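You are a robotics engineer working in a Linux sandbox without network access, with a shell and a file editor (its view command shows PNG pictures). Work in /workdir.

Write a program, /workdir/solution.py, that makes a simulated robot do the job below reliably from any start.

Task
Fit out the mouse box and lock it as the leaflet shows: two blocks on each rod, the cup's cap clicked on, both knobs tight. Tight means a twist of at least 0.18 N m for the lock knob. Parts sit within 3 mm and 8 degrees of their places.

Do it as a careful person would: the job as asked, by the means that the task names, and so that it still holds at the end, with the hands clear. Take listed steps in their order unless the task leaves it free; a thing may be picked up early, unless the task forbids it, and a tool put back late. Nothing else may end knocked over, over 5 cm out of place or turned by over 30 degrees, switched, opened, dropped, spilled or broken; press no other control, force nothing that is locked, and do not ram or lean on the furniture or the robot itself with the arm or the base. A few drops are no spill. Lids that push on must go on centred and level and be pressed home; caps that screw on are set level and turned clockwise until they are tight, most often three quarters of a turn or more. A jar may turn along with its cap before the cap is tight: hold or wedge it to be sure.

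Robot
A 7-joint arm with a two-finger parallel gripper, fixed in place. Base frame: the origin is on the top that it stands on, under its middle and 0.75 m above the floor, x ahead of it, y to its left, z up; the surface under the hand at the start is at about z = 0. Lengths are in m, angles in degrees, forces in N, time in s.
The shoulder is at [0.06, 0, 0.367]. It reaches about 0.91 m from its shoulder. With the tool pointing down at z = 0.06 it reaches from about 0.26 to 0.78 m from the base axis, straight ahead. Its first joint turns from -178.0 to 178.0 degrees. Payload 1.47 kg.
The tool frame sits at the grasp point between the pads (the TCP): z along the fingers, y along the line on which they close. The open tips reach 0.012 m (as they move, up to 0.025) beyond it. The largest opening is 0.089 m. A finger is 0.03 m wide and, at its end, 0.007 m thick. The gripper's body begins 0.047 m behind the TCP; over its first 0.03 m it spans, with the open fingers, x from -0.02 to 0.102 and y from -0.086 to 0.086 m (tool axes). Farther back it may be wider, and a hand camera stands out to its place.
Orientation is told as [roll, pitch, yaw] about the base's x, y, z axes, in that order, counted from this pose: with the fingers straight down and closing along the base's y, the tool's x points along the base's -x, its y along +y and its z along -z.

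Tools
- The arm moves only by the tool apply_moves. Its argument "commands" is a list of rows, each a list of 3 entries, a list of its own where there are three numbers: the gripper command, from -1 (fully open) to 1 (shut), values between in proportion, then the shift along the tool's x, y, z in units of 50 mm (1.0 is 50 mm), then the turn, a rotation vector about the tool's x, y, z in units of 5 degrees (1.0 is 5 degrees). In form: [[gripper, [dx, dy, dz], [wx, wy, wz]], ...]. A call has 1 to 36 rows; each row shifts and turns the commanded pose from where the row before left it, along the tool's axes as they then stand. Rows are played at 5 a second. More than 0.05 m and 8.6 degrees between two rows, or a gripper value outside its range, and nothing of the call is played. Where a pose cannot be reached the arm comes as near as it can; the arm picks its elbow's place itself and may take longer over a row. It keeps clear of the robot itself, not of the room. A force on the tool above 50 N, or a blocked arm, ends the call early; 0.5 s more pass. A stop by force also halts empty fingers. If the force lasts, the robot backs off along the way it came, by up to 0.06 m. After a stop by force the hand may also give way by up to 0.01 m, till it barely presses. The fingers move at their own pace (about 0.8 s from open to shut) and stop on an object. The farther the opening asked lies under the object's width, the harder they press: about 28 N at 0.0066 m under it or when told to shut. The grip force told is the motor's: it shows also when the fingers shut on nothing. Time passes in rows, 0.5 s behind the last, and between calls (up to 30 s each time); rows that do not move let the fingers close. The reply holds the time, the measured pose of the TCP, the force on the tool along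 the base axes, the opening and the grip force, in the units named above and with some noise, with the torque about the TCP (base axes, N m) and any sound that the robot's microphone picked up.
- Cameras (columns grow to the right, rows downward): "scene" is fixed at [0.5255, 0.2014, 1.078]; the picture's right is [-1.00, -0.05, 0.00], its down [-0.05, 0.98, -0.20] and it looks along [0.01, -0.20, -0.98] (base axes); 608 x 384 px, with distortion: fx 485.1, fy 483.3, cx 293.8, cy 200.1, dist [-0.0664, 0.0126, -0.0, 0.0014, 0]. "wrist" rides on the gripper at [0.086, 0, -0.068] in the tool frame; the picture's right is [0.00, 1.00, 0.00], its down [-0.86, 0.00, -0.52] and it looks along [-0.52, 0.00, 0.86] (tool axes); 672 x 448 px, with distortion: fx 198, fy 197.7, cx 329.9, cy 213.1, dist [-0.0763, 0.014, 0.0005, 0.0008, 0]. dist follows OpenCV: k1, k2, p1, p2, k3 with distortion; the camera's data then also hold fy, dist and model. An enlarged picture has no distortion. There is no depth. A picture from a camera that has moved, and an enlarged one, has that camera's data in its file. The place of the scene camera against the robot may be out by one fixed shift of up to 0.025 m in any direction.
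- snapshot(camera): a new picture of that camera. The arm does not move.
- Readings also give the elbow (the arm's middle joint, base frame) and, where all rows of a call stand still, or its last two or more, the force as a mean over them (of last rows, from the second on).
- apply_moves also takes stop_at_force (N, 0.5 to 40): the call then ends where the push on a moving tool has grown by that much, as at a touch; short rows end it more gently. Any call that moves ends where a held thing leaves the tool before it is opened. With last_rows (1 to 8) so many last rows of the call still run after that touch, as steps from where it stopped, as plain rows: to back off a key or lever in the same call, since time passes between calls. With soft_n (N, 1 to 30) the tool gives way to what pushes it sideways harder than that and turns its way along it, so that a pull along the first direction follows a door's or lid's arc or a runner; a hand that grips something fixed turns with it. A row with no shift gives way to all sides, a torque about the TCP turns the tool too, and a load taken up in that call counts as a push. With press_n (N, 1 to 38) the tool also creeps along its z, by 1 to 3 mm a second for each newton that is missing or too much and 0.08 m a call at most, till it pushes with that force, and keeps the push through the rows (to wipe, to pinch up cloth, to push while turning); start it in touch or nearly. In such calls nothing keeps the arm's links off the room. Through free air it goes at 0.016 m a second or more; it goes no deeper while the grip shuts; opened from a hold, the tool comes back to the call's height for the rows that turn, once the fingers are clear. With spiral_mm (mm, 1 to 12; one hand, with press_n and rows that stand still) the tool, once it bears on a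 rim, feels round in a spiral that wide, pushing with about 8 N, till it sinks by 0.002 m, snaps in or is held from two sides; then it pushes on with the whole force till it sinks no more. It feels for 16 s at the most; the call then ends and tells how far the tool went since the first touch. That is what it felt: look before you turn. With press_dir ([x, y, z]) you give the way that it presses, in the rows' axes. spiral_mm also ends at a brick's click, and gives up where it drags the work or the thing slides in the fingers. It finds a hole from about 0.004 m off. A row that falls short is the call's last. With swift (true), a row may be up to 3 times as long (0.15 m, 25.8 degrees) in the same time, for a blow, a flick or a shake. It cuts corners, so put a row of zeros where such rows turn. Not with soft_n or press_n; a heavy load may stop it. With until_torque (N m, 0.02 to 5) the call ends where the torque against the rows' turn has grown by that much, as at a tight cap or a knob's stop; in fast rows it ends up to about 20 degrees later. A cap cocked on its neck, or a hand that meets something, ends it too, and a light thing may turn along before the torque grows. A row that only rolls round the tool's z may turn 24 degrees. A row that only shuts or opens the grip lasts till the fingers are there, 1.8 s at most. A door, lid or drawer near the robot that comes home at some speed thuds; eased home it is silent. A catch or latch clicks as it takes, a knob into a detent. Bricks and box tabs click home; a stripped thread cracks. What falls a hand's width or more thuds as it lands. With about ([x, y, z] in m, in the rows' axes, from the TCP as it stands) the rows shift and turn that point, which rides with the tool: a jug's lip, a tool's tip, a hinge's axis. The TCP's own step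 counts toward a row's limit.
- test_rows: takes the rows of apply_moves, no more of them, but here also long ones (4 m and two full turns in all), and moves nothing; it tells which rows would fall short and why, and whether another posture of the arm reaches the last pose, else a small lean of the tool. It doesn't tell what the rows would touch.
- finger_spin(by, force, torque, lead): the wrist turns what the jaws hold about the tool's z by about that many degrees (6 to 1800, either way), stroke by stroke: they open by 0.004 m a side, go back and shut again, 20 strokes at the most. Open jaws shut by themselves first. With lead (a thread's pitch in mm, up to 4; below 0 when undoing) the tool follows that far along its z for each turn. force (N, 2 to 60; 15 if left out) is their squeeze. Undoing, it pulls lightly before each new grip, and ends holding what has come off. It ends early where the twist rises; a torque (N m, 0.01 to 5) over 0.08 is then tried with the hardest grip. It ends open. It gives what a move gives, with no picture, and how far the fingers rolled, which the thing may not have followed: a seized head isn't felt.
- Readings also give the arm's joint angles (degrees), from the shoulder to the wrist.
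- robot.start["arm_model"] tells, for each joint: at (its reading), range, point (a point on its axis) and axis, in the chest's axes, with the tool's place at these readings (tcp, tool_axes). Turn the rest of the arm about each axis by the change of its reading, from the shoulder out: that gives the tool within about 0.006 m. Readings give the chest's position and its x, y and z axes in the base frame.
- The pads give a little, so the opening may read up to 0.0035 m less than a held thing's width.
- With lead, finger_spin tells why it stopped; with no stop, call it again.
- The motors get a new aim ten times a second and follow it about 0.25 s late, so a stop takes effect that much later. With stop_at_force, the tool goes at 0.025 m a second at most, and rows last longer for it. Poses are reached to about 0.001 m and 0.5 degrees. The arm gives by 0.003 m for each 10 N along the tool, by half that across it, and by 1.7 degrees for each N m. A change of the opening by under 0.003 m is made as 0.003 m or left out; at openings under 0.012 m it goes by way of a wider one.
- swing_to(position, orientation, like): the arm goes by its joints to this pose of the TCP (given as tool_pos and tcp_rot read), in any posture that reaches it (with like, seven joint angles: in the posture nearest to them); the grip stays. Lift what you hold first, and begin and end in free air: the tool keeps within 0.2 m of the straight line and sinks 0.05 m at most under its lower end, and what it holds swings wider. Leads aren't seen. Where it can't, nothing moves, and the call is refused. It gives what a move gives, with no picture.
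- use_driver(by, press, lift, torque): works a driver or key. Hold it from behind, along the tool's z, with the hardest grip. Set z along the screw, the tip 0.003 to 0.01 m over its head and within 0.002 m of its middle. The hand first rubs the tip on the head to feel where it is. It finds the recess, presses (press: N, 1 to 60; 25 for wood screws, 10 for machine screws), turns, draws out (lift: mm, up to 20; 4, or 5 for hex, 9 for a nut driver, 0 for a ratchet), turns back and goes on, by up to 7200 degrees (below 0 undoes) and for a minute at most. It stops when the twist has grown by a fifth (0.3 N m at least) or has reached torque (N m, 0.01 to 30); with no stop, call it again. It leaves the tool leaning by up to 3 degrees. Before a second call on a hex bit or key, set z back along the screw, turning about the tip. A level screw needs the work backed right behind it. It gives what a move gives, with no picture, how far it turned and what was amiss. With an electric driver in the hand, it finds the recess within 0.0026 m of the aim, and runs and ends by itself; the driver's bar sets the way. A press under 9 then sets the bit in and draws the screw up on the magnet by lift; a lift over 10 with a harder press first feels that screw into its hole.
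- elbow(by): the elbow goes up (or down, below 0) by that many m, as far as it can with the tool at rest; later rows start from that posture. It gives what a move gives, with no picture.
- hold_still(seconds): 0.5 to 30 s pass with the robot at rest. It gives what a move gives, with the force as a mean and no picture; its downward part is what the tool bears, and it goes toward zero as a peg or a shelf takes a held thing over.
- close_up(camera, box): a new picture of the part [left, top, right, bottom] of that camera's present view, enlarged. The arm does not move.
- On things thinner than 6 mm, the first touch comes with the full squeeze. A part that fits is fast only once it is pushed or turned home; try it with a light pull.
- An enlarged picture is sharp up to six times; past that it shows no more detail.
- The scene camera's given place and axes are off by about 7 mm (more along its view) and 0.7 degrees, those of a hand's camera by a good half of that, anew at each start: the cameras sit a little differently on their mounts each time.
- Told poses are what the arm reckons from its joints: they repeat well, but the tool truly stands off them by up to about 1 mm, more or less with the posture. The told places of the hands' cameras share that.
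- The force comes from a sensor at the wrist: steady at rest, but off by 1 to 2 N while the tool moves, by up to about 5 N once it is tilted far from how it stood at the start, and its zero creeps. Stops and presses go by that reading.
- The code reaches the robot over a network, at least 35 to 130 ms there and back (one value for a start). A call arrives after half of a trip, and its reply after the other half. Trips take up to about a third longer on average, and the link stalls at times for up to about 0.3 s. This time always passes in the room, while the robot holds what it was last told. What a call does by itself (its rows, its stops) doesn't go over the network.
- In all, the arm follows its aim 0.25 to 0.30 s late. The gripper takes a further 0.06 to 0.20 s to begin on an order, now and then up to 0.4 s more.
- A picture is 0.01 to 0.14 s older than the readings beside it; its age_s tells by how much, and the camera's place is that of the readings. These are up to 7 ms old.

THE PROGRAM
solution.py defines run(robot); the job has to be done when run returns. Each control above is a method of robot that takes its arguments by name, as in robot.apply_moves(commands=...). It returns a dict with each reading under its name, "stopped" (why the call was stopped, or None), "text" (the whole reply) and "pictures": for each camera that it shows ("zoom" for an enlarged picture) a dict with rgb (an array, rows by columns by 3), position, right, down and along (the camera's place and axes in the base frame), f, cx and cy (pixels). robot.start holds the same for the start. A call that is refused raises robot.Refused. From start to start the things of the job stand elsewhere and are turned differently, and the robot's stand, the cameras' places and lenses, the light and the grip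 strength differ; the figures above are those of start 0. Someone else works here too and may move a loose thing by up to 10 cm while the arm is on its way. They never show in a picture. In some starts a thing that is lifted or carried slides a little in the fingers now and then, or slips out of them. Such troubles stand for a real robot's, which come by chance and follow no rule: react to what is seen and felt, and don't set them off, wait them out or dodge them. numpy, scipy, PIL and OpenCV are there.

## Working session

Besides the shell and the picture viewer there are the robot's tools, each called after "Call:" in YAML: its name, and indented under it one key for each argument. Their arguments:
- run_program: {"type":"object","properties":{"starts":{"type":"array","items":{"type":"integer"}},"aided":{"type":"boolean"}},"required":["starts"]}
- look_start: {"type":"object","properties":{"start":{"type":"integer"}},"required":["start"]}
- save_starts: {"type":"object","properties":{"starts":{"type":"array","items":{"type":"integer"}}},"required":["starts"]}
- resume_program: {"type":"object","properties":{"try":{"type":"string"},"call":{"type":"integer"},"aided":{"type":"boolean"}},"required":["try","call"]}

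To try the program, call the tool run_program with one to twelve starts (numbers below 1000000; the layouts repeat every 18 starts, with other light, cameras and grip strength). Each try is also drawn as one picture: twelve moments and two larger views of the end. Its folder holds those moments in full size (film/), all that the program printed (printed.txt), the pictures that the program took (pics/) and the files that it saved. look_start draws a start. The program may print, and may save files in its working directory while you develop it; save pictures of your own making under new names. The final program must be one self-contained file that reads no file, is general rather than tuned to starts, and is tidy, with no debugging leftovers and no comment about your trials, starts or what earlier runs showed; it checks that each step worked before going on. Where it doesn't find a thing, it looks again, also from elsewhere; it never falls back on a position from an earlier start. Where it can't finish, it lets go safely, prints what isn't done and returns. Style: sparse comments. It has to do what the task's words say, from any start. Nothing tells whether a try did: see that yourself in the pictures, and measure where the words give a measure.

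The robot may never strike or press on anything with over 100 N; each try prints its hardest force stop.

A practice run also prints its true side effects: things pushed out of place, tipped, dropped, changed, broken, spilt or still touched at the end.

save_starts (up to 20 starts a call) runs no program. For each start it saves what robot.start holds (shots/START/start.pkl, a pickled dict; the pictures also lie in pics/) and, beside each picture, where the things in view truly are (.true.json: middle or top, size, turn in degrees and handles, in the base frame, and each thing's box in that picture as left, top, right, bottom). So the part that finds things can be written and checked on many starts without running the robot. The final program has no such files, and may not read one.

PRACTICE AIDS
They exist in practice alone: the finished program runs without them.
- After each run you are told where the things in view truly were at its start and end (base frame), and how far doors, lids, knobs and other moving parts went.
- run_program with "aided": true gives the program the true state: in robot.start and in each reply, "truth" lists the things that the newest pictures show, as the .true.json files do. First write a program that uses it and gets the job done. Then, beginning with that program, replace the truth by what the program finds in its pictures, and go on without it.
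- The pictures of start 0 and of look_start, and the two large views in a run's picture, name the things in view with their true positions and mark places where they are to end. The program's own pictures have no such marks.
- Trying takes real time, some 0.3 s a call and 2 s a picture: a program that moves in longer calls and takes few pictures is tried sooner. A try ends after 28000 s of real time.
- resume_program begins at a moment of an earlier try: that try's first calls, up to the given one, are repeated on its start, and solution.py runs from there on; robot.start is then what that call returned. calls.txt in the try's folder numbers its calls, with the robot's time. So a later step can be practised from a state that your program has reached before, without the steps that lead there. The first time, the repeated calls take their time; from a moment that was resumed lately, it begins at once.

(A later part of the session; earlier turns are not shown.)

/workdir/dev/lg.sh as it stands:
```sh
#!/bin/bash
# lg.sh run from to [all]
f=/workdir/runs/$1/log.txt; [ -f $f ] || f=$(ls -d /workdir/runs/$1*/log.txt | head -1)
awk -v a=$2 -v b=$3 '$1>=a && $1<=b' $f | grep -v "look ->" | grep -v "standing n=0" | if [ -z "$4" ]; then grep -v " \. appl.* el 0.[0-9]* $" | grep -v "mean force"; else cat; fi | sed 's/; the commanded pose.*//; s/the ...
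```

View /workdir/dev/out/a.png

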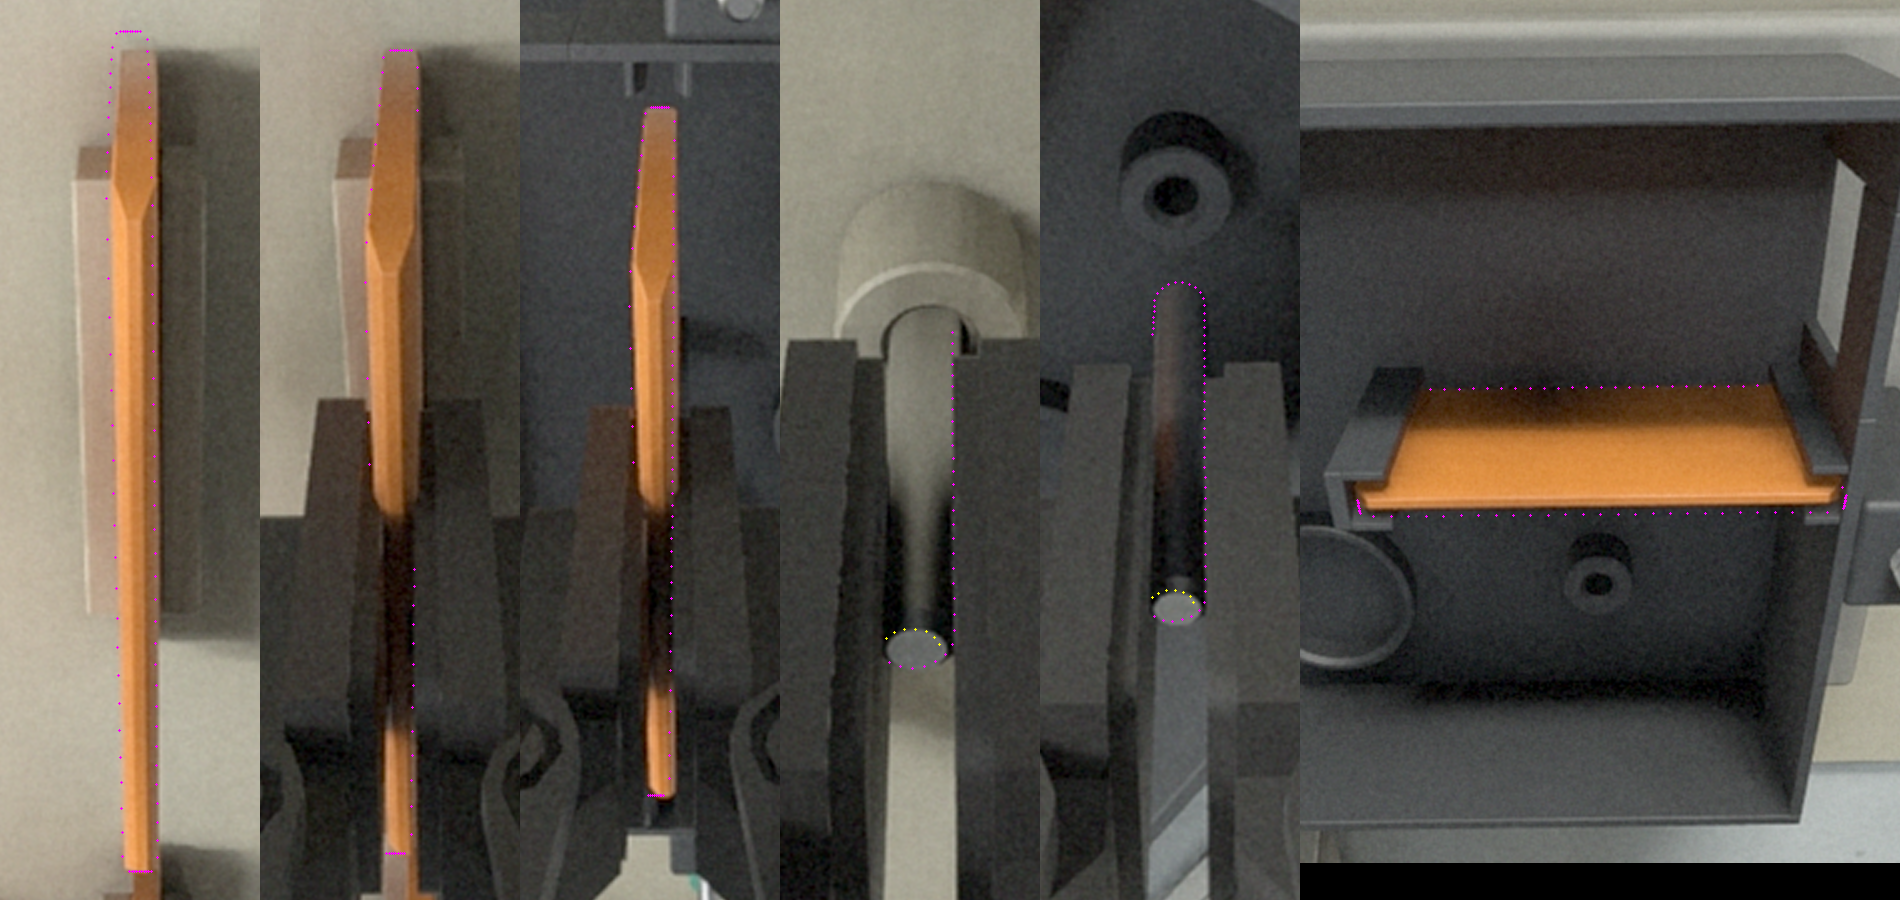

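```bash
cd /workdir && W=250 dev/lg.sh 014_start7 118 120 all | cut -c1-4,9- ; echo; W=230 dev/lg.sh 014_start1 98 141 | cut -c1-4,9- | head -50; echo; W=330 dev/lg.sh 014_start2 310 356 all| cut -c1-4,9- | sed 's/J \[.*\] el//' 
```

```text
118     . apply 13 {'stop_at_force': 7} [ 66.8 -30.9  94.6] F [-0.4, 0.0, 0.1] gap 6.1 J [-16, 42, -1, 96, 1, 42, -47] el 0.55 ["stopped in row 11: F
119     . apply 3 {'press_n': 10, 'spiral_mm': 4} [ 64.3 -31.2  80. ] F [1.7, 1.0, 7.5] gap 6.1 J [-16, 44, 0, 97, 0, 39, -47] el 0.54 ['mean force: [-1.19, 1.1, 7.3]', 'the tool went since the first touch: [-0.0022, -0.0005, -0.0046]']
120     . apply 1 {'stop_at_force': 7} [ 64.3 -31.2  80. ] F [1.5, 0.9, 7.6] gap 6.1 J [-16, 44, 0, 97, 0, 39, -47] el 0.54 
120    set_down -> True off [-2.   0.1 -4.6]

 99    confirm baffle [-65.6  12.7  54. ] tilt 0.1 err [ -0.4   2.4 -74.3] tilt 1
103     track_box -> True [-0.5 -0.1 -0.6] -0.02 q 0.85
103     refit -> 0.96 baffle [-64.   10.9  53.5] tilt 0.6 err [ 1.9 -0.1 -2.7] tilt 0
103     refit -> 0.86 baffle [-64.4  11.6  55. ] tilt 0.7 err [ 1.4  0.6 -1.2] tilt 0
103   fetch rod [-38.4 142.9  29. ] tilt 0.1 err [148.7 218.4  -0.2] tilt 0
104    reachable -> cost 0.1 to [ 64.5 -30.2  54.3] w 6 in hand [ 0.   0.  30.7] lean 0 open 18/18
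106    refit -> 0.40 rod [-31.9 149.4  29. ] tilt 1.3 err [155.2 224.9  -0.2] tilt 0
106   PRINT the rod is not where it was
106   hunt ('rod', array([-31.9, 149.4,  29. ]))
109    best -> rod fallen n=200000 1.00 [ 53. 146.  31.] t58; 0.97 [ 56. 146.  25.] t88; 0.97 [-59. 146.  25.] t78; 0.96 [-60. 146.  37.] t75; 0.94 [ 42. 146.  41.] t17; 0.53 [-162.  175.   30.] t2
109    inspect ('rod', array([ 53.4, 145.8,  31.5]), 0.03)
118     best -> rod fallen n=16902 0.78 [ 57. 142.   5.] t84; 0.59 [ 54. 139.  21.] t61; 0.50 [ 59. 147.  27.] t89; 0.48 [ 59. 155.  18.] t89; 0.46 [ 68. 146.  32.] t63; 0.45 [ 63. 145.  18.] t89
118    inspect -> rod [ 57.1 141.8   5.5] tilt 84.5 err [244.2 217.3 -23.7] tilt 0
118   hunt -> rod [ 57.1 141.8   5.5] tilt 84.5 err [244.2 217.3 -23.7] tilt 0
118   fetch rod [-185.8  -74.4   29. ] tilt 0.1 err [ 1.3  1.1 -0.2] tilt 0
119    reachable -> cost 0.0 to [ 64.5 -30.2  54.3] w 6 in hand [ 0.   0.  30.7] lean 0 open 18/18
121    refit -> 0.92 rod [-185.6  -74.8   29. ] tilt 0.1 err [ 1.5  0.7 -0.2] tilt 0
122    reachable -> cost 0.0 to [ 64.5 -30.2  54.3] w 6 in hand [ 0.   0.  30.7] lean 0 open 18/18
128    look_in_hand -> 0.82 hand [-0.7 -1.  30.4] axis [ -0.   -0.1 -57.3] rod [-185.6  -74.3   29. ] tilt 0.1 err [ 1.5  1.2 -0.2] tilt 0
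129   deliver rod
131    look_in_hand -> 0.75 hand [-0.7 -0.3 30.7] axis [ -0.1  -0.3 -57.3] rod [ 65.  -31.5  87. ] tilt 0.1 err [ 0.2  1.1 -0.2] tilt 0
131    track_box -> True [-0.1 -0.1 -0.1] -0.10 q 0.90
131    mouth -> [0. 0. 0.]
131    set_down [ 65.7 -30.9  85.6]
135     . apply 13 {'stop_at_force': 7} [ 65.8 -30.9  95. ] F [-0.4, 0.0, -1.0] gap 6.1 J [13, 47, 24, 93, -24, 46, -8] el 0.53 ["stopped in row 10: F
137    set_down -> True off [ 3.  -1.1 -3.1]
139    confirm rod [ 67.5 -31.   51.8] tilt 1.4 err [  2.7   1.7 -35.4] tilt 0
141     track_box -> True [ 0.2 -0.4  0. ] -0.02 q 0.79
141     refit -> 0.74 rod [ 68.6 -30.1  51.9] tilt 0.6 err [ 5.2  1.1 -3.3] tilt 0
141     refit -> 0.91 rod [ 64.8 -30.5  54.8] tilt 0.2 err [ 1.4  0.7 -0.4] tilt 0
141   fetch rod [ 57.1 141.8   5.5] tilt 84.5 err [ -6.2 173.1 -49.7] tilt 0
141   PRINT no grip on the rod is in reach
141   fetch rod [ 57.1 141.8   5.5] tilt 84.5 err [ -6.2 173.1 -49.7] tilt 0
141   PRINT no grip on the rod is in reach
141   fetch rod [ 57.1 141.8   5.5] tilt 84.5 err [ -6.2 173.1 -49.7] tilt 0
141   PRINT no grip on the rod is in reach
141   fetch rod [ 57.1 141.8   5.5] tilt 84.5 err [ -6.2 173.1 -49.7] tilt 0
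141   PRINT no grip on the rod is in reach
141   fetch rod [ 57.1 141.8   5.5] tilt 84.5 err [ -6.2 173.1 -49.7] tilt 0
141   PRINT no grip on the rod is in reach
141   fetch rod [ 57.1 141.8   5.5] tilt 84.5 err [ -6.2 173.1 -49.7] tilt 0
141   PRINT no grip on the rod is in reach
141   fetch rod [ 57.1 141.8   5.5] tilt 84.5 err [ -6.2 173.1 -49.7] tilt 0
141   PRINT no grip on the rod is in reach
141   fetch rod [ 57.1 141.8   5.5] tilt 84.5 err [ -6.2 173.1 -49.7] tilt 0
141   PRINT no grip on the rod is in reach
141   fetch rod [ 57.1 141.8   5.5] tilt 84.5 err [ -6.2 173.1 -49.7] tilt 0
141   PRINT no grip on the rod is in reach
141   fetch rod [ 57.1 141.8   5.5] tilt 84.5 err [ -6.2 173.1 -49.7] tilt 0
141   PRINT no grip on the rod is in reach

310    . apply 1  [-327.6  -26.4   80.2] F [0.4, 0.7, -0.5] gap 40.8  0.66 
311    . apply 1  [-327.2  -27.    80.5] F [0.3, 1.0, -0.3] gap 40.8  0.66 
312    . apply 13 {'stop_at_force': 8} [-326.7  -25.9   34.6] F [0.2, 0.6, -0.3] gap 40.4  0.63 
313    . apply 1  [-326.7  -25.9   34.5] F [0.1, 0.5, -0.3] gap 28.3  0.63 ['mean force: [0.2, 0.52, -0.36]']
314    look_in_hand -> 0.59 hand [-0.1 -0.7 21.8] axis [-20.    0.5 -53.7] knob [-329.5  -18.8   14.1] tilt 0.4 err [-0.3  2.3  0. ] tilt 3
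315    . apply 4  [-327.3  -25.7   51. ] F [0.3, 0.7, -0.8] gap 28.3  0.64 
315   deliver knob
316    . apply 29  [124.1  -7.1 149.2] F [0.3, 0.6, -0.5] gap 28.3  0.50 
317    look_in_hand -> 0.67 hand [-0.1 -0.8 22. ] axis [-20.2   0.5 -53.6] knob [120.8  -0.  128.7] tilt 0.2 err [-0.3  1.7  0.7] tilt 3
317    mouth -> [-0.   0.9  0. ]
317    set_down [124.   -6.8 114.1]
318     . apply 1  [124.1  -7.6 141.8] F [0.0, 1.0, -0.7] gap 28.3  0.50 
319     . apply 1  [123.9  -6.1 142.1] F [0.4, 0.6, -0.3] gap 28.3  0.50 
320     . apply 1  [124.6  -6.5 142. ] F [0.1, 0.6, -0.5] gap 28.3  0.50 
321     . apply 13 {'stop_at_force': 7} [123.6  -7.  124.7] F [0.0, 0.7, -0.2] gap 28.1  0.49 ["stopped in row 10: F
322     . apply 3 {'press_n': 10, 'spiral_mm': 4} [122.7  -5.6 119.6] F [0.2, 0.7, -0.1] gap 28.1  0.49 ['mean force: [0.42, 1.53, 7.11]', 'the tool went since the first touch: [-0.002, 0.0004, -0.0051]', 'stopped in row 3: it sank and bears again, or is held from two sides
323     . apply 4 {'stop_at_force': 7} [122.8  -5.6 119.6] F [0.1, 0.7, -0.1] gap 28.1  0.49 ["stopped in row 3: F
323    set_down -> True off [-1.2  1.1  5.5]
324    . apply 1  [122.8  -5.6 119.6] F [0.2, 0.6, -0.7] gap 40.0  0.49 ['mean force: [0.31, 0.64, -0.49]']
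325    . apply 4  [122.9  -5.8 174.2] F [0.1, 0.5, -0.7] gap 40.0  0.52 
325    confirm knob [119.5   1.6  99.1] tilt 0.5 err [ -1.7   3.3 -28.9] tilt 3
326     . apply 1  [123.2  -5.7 174.3] F [0.4, 0.5, -0.4] gap 88.3  0.52 ['mean force: [0.43, 0.43, -0.57]']
327     refit -> 0.98 knob [120.3   0.9  99.3] tilt 0.5 err [0.5 1.3 0.3] tilt 0
327     refit -> 0.99 knob [120.4   0.5  99.7] tilt 0.1 err [0.7 0.9 0.7] tilt 0
327   tighten knob [120.4   0.5  99.7] tilt 0.1 err [0.7 0.9 0.7] tilt 0
328    . apply 4  [120.7   0.9 154. ] F [-0.2, 1.0, 0.0] gap 40.4  0.56 
329    . apply 1  [119.3   0.2 142.3] F [0.7, 0.2, -0.5] gap 40.4  0.56 
330    . apply 1  [120.7   0.8 142.9] F [0.4, 0.4, -0.6] gap 40.4  0.56 
331    . apply 1  [120.6   0.8 142.8] F [0.3, 0.4, -0.5] gap 40.4  0.56 
332    . apply 6 {'stop_at_force': 8} [120.7  -0.2 122.9] F [0.1, 0.7, 0.0] gap 40.4  0.55 
333    . finge 0 {'by': 1080, 'force': 15, 'torque': 0.25, 'lead': 1.0} [120.9  -0.5 120.7] F [0.1, 0.4, -0.2] gap 41.3  0.54 ['mean force: [0.09, 0.4, -0.42]', 'fingers rolled: 1060.0', 'strokes: 7']
334    . finge 0 {'by': 1080, 'force': 15, 'torque': 0.25, 'lead': 1.0} [119.9   0.2 119.7] F [0.2, 0.2, -0.5] gap 41.3  0.55 ['mean force: [0.12, 0.28, -0.49]', 'fingers rolled: 890.0', 'strokes: 6']
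335    . finge 0 {'by': 1080, 'force': 15, 'torque': 0.25, 'lead': 1.0} [119.4  -0.1 119.4] F [0.2, 0.3, -0.3] gap 41.3  0.56 ['mean force: [0.19, 0.39, -0.29]', 'fingers rolled: 232.0', 'strokes: 4', 'stopped: the twist at the wrist rose to the torque asked for']
336    . apply 1  [119.4  -0.1 119.4] F [0.3, 0.2, -0.4] gap 41.3  0.56 ['mean force: [0.19, 0.27, -0.27]']
337    . apply 3  [119.3  -0.2 169.1] F [0.3, 0.1, -0.5] gap 41.3  0.58 
337    confirm knob [120.4   0.5  96.2] tilt 0.1 err [ 0.7  0.9 -2.9] tilt 0
338     . apply 1  [119.3  -0.2 169.2] F [0.5, 0.2, -0.5] gap 88.8  0.58 ['mean force: [0.34, 0.1, -0.46]']
339     refit -> 0.94 knob [121.5  -0.5  96.1] tilt 0.1 err [ 1.8 -0.2  3. ] tilt 0
339   PRINT the knob is not tight
339   tighten knob [121.5  -0.5  96.1] tilt 0.1 err [ 1.8 -0.2  3. ] tilt 0
340    . apply 2  [120.9   0.1 139.7] F [0.1, 0.4, 0.0] gap 40.0  0.56 
341    . apply 1  [122.2  -0.5 138.7] F [0.1, 0.2, 0.0] gap 40.0  0.56 
342    . apply 1  [122.2  -0.5 139.7] F [0.1, 0.4, -0.1] gap 40.0  0.56 
343    . apply 6 {'stop_at_force': 8} [121.4  -1.4 120. ] F [0.2, 0.5, -0.1] gap 40.0  0.55 
344    . finge 0 {'by': 1080, 'force': 15, 'torque': 0.25, 'lead': 1.0} [121.5  -1.1 120. ] F [0.1, 0.4, -0.2] gap 41.3  0.55 ['mean force: [0.17, 0.54, -0.31]', 'fingers rolled: 1.0', 'strokes: 2', 'stopped: the twist at the wrist rose to the torque asked for']
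345    . apply 1  [121.5  -1.1 120. ] F [0.2, 0.6, -0.4] gap 41.3  0.55 ['mean force: [0.22, 0.48, -0.3]']
346    . apply 3  [120.8  -1.1 169.9] F [0.2, 0.5, -0.6] gap 41.3  0.57 
346    confirm knob [121.5  -0.5  96.8] tilt 0.1 err [ 1.8 -0.2  3.7] tilt 0
347     . apply 1  [121.2  -1.2 170.2] F [0.1, 0.5, -0.1] gap 88.8  0.57 ['mean force: [0.14, 0.52, -0.19]']
348     refit -> 0.93 knob [121.9  -0.5  96.7] tilt 0.1 err [ 2.2 -0.2  3.6] tilt 0
348   PRINT the knob is not tight
348   tighten knob [121.9  -0.5  96.7] tilt 0.1 err [ 2.2 -0.2  3.6] tilt 0
349    . apply 2  [122.2  -0.6 140. ] F [0.2, 0.3, -0.2] gap 40.4  0.56 
350    . apply 6 {'stop_at_force': 8} [121.9  -0.5 119.7] F [0.2, 0.8, -0.2] gap 40.4  0.55 
351    . finge 0 {'by': 1080, 'force': 15, 'torque': 0.25, 'lead': 1.0} [122.   -0.9 119.7] F [0.2, 0.5, -0.2] gap 41.3  0.55 ['mean force: [0.11, 0.47, -0.2]', 'fingers rolled: 1.0', 'strokes: 2', 'stopped: the twist at the wrist rose to the torque asked for']
352    . apply 1  [122.   -0.9 119.7] F [0.1, 0.5, -0.2] gap 41.3  0.55 ['mean force: [0.13, 0.38, -0.24]']
353    . apply 3  [121.8  -0.8 169.7] F [0.0, 0.3, -0.3] gap 41.3  0.57 
353    confirm knob [121.9  -0.5  96.5] tilt 0.1 err [ 2.2 -0.2  3.4] tilt 0
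354     . apply 1  [121.8  -0.8 169.9] F [0.2, 0.4, -0.3] gap 88.8  0.57 ['mean force: [0.06, 0.26, -0.23]']
355     refit -> 0.95 knob [121.6  -0.5  96.4] tilt 0.1 err [ 1.9 -0.1  3.3] tilt 0
355   PRINT the knob is not tight
355   tighten knob [121.6  -0.5  96.4] tilt 0.1 err [ 1.9 -0.1  3.3] tilt 0
356    . apply 2  [121.2  -0.8 139.4] F [0.1, 0.1, -0.3] gap 40.4  0.56 
```

```bash
cd /workdir && for s in 1 2 7; do grep -h "holder" runs/014_start$s/log.txt | grep -v "n=0" | cut -c1-4,12-150; echo; done; grep -h "note -> baffle" runs/014_start1/log.txt
```

```text
 49 best -> rod holder standing n=2440 0.31 [336.  82.  13.] t0; 0.30 [339. 116.  13.] t0; 0.22 [338.  95.  12.] t0
 49 best -> rod holder standing n=3228 0.31 [336.  22.  13.] t0; 0.28 [336.   0.  13.] t0; 0.25 [171.  74.  12.] t0
 49 best -> rod holder standing n=7008 0.55 [-54. 131.  13.] t0; 0.36 [-32. 126.  12.] t0; 0.33 [ 39. 126.  12.] t0
 49 best -> rod holder standing n=4537 0.33 [-28. -88.  13.] t0; 0.27 [115. -91.  13.] t0; 0.24 [117.  84.  13.] t0
 49 best -> rod holder standing n=6477 0.78 [-185.  -74.   13.] t0; 0.71 [-240.  -74.   12.] t0; 0.42 [  21. -114.   13.] t0
 49 best -> rod holder standing n=7442 0.69 [-40. 142.  12.] t0; 0.61 [  9. 205.  13.] t0; 0.45 [ 24. 140.  13.] t0
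 49 best -> rod holder standing n=6485 0.38 [-341.   15.   13.] t0; 0.33 [-176.  166.   13.] t0; 0.28 [-342.    4.   13.] t0
 49 best -> rod holder standing n=8762 0.67 [-185.  -74.   12.] t0; 0.65 [-243.  -77.   13.] t0; 0.24 [-342. -102.   13.] t0
 52 refit -> 0.74 rod holder [-185.8  -74.4   12.5] tilt 0.1 
 52 note -> rod holder [-185.8  -74.4   12.5] tilt 0.1 
 55 refit -> 0.57 rod holder [-38.4 142.9  12.5] tilt 0.1 
 55 note -> rod holder [-38.4 142.9  12.5] tilt 0.1 

 44 best -> rod holder standing n=2723 0.36 [ 203. -111.   13.] t0; 0.29 [ 167. -112.   12.] t0
 44 best -> rod holder standing n=5752 0.39 [211.  14.  12.] t0; 0.36 [214.  63.  13.] t0; 0.32 [338. 124.  13.] t0
 44 best -> rod holder standing n=8469 0.65 [ 56. 129.  13.] t0; 0.54 [-42. 130.  12.] t0; 0.41 [ 40. 129.  13.] t0
 44 best -> rod holder standing n=6082 0.55 [113. -92.  13.] t0; 0.48 [-37. -89.  13.] t0; 0.20 [121.  88.  13.] t0
 44 best -> rod holder standing n=6505 0.84 [-240.  -75.   12.] t0; 0.79 [-185.  -75.   13.] t0; 0.47 [  23. -114.   12.] t0
 44 best -> rod holder standing n=7984 0.63 [ 13. 207.  12.] t0; 0.55 [ 45. 130.  12.] t0; 0.40 [ 34. 128.  12.] t0
 44 best -> rod holder standing n=6118 0.39 [-341.    4.   13.] t0; 0.38 [-266.   54.   12.] t0; 0.20 [-252.  200.   13.] t0
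 44 best -> rod holder standing n=8339 0.89 [-185.  -75.   12.] t0; 0.65 [-243.  -78.   13.] t0; 0.40 [-265.   58.   13.] t0
 47 refit -> 0.71 rod holder [-240.2  -75.3   12.4] tilt 0.1 
 47 note -> rod holder [-240.2  -75.3   12.4] tilt 0.1 
 50 refit -> 0.78 rod holder [-185.3  -75.1   12.5] tilt 0.0 
 50 note -> rod holder [-185.3  -75.1   12.5] tilt 0.0 

 45 best -> rod holder standing n=2440 0.27 [ 197. -110.   13.] t0; 0.18 [337.  77.  13.] t0; 0.15 [337. 103.  13.] t0
 45 best -> rod holder standing n=3146 0.35 [338.  -9.  13.] t0; 0.27 [338.  21.  13.] t0; 0.27 [338.  35.  13.] t0
 45 best -> rod holder standing n=6791 0.47 [ 53. 129.  13.] t0; 0.46 [-38. 127.  12.] t0; 0.24 [ 12. 144.  13.] t0
 45 best -> rod holder standing n=4537 0.53 [115. -91.  13.] t0; 0.23 [119.  87.  13.] t0; 0.21 [ 201. -112.   12.] t0
 45 best -> rod holder standing n=6518 0.85 [-185.  -76.   12.] t0; 0.68 [-240.  -75.   12.] t0; 0.53 [-115.   83.   13.] t0
 45 best -> rod holder standing n=7270 0.61 [ 28. 206.  12.] t0; 0.60 [  8. 204.  12.] t0; 0.48 [ 25. 139.  13.] t0
 45 best -> rod holder standing n=7700 0.48 [-342.   25.   12.] t0; 0.45 [-342.   25.   12.] t0; 0.39 [-340.   11.   13.] t0
 45 best -> rod holder standing n=8747 0.76 [-239.  -76.   13.] t0; 0.70 [-184.  -76.   13.] t0; 0.43 [-300.  100.   13.] t0
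 48 refit -> 0.74 rod holder [-184.8  -75.8   12.5] tilt 0.1 
 48 note -> rod holder [-184.8  -75.8   12.5] tilt 0.1 
 51 refit -> 0.78 rod holder [-239.6  -76.3   12.5] tilt 0.1 
 51 note -> rod holder [-239.6  -76.3   12.5] tilt 0.1 

 43    4   note -> baffle [ 62.9 151.   29.4] tilt 0.7 err [ 1.6  2.6 -0.8] tilt 0
 46    4   note -> baffle [-60.3 151.1  29.4] tilt 0.6 err [ 3.   2.2 -0.8] tilt 0
```

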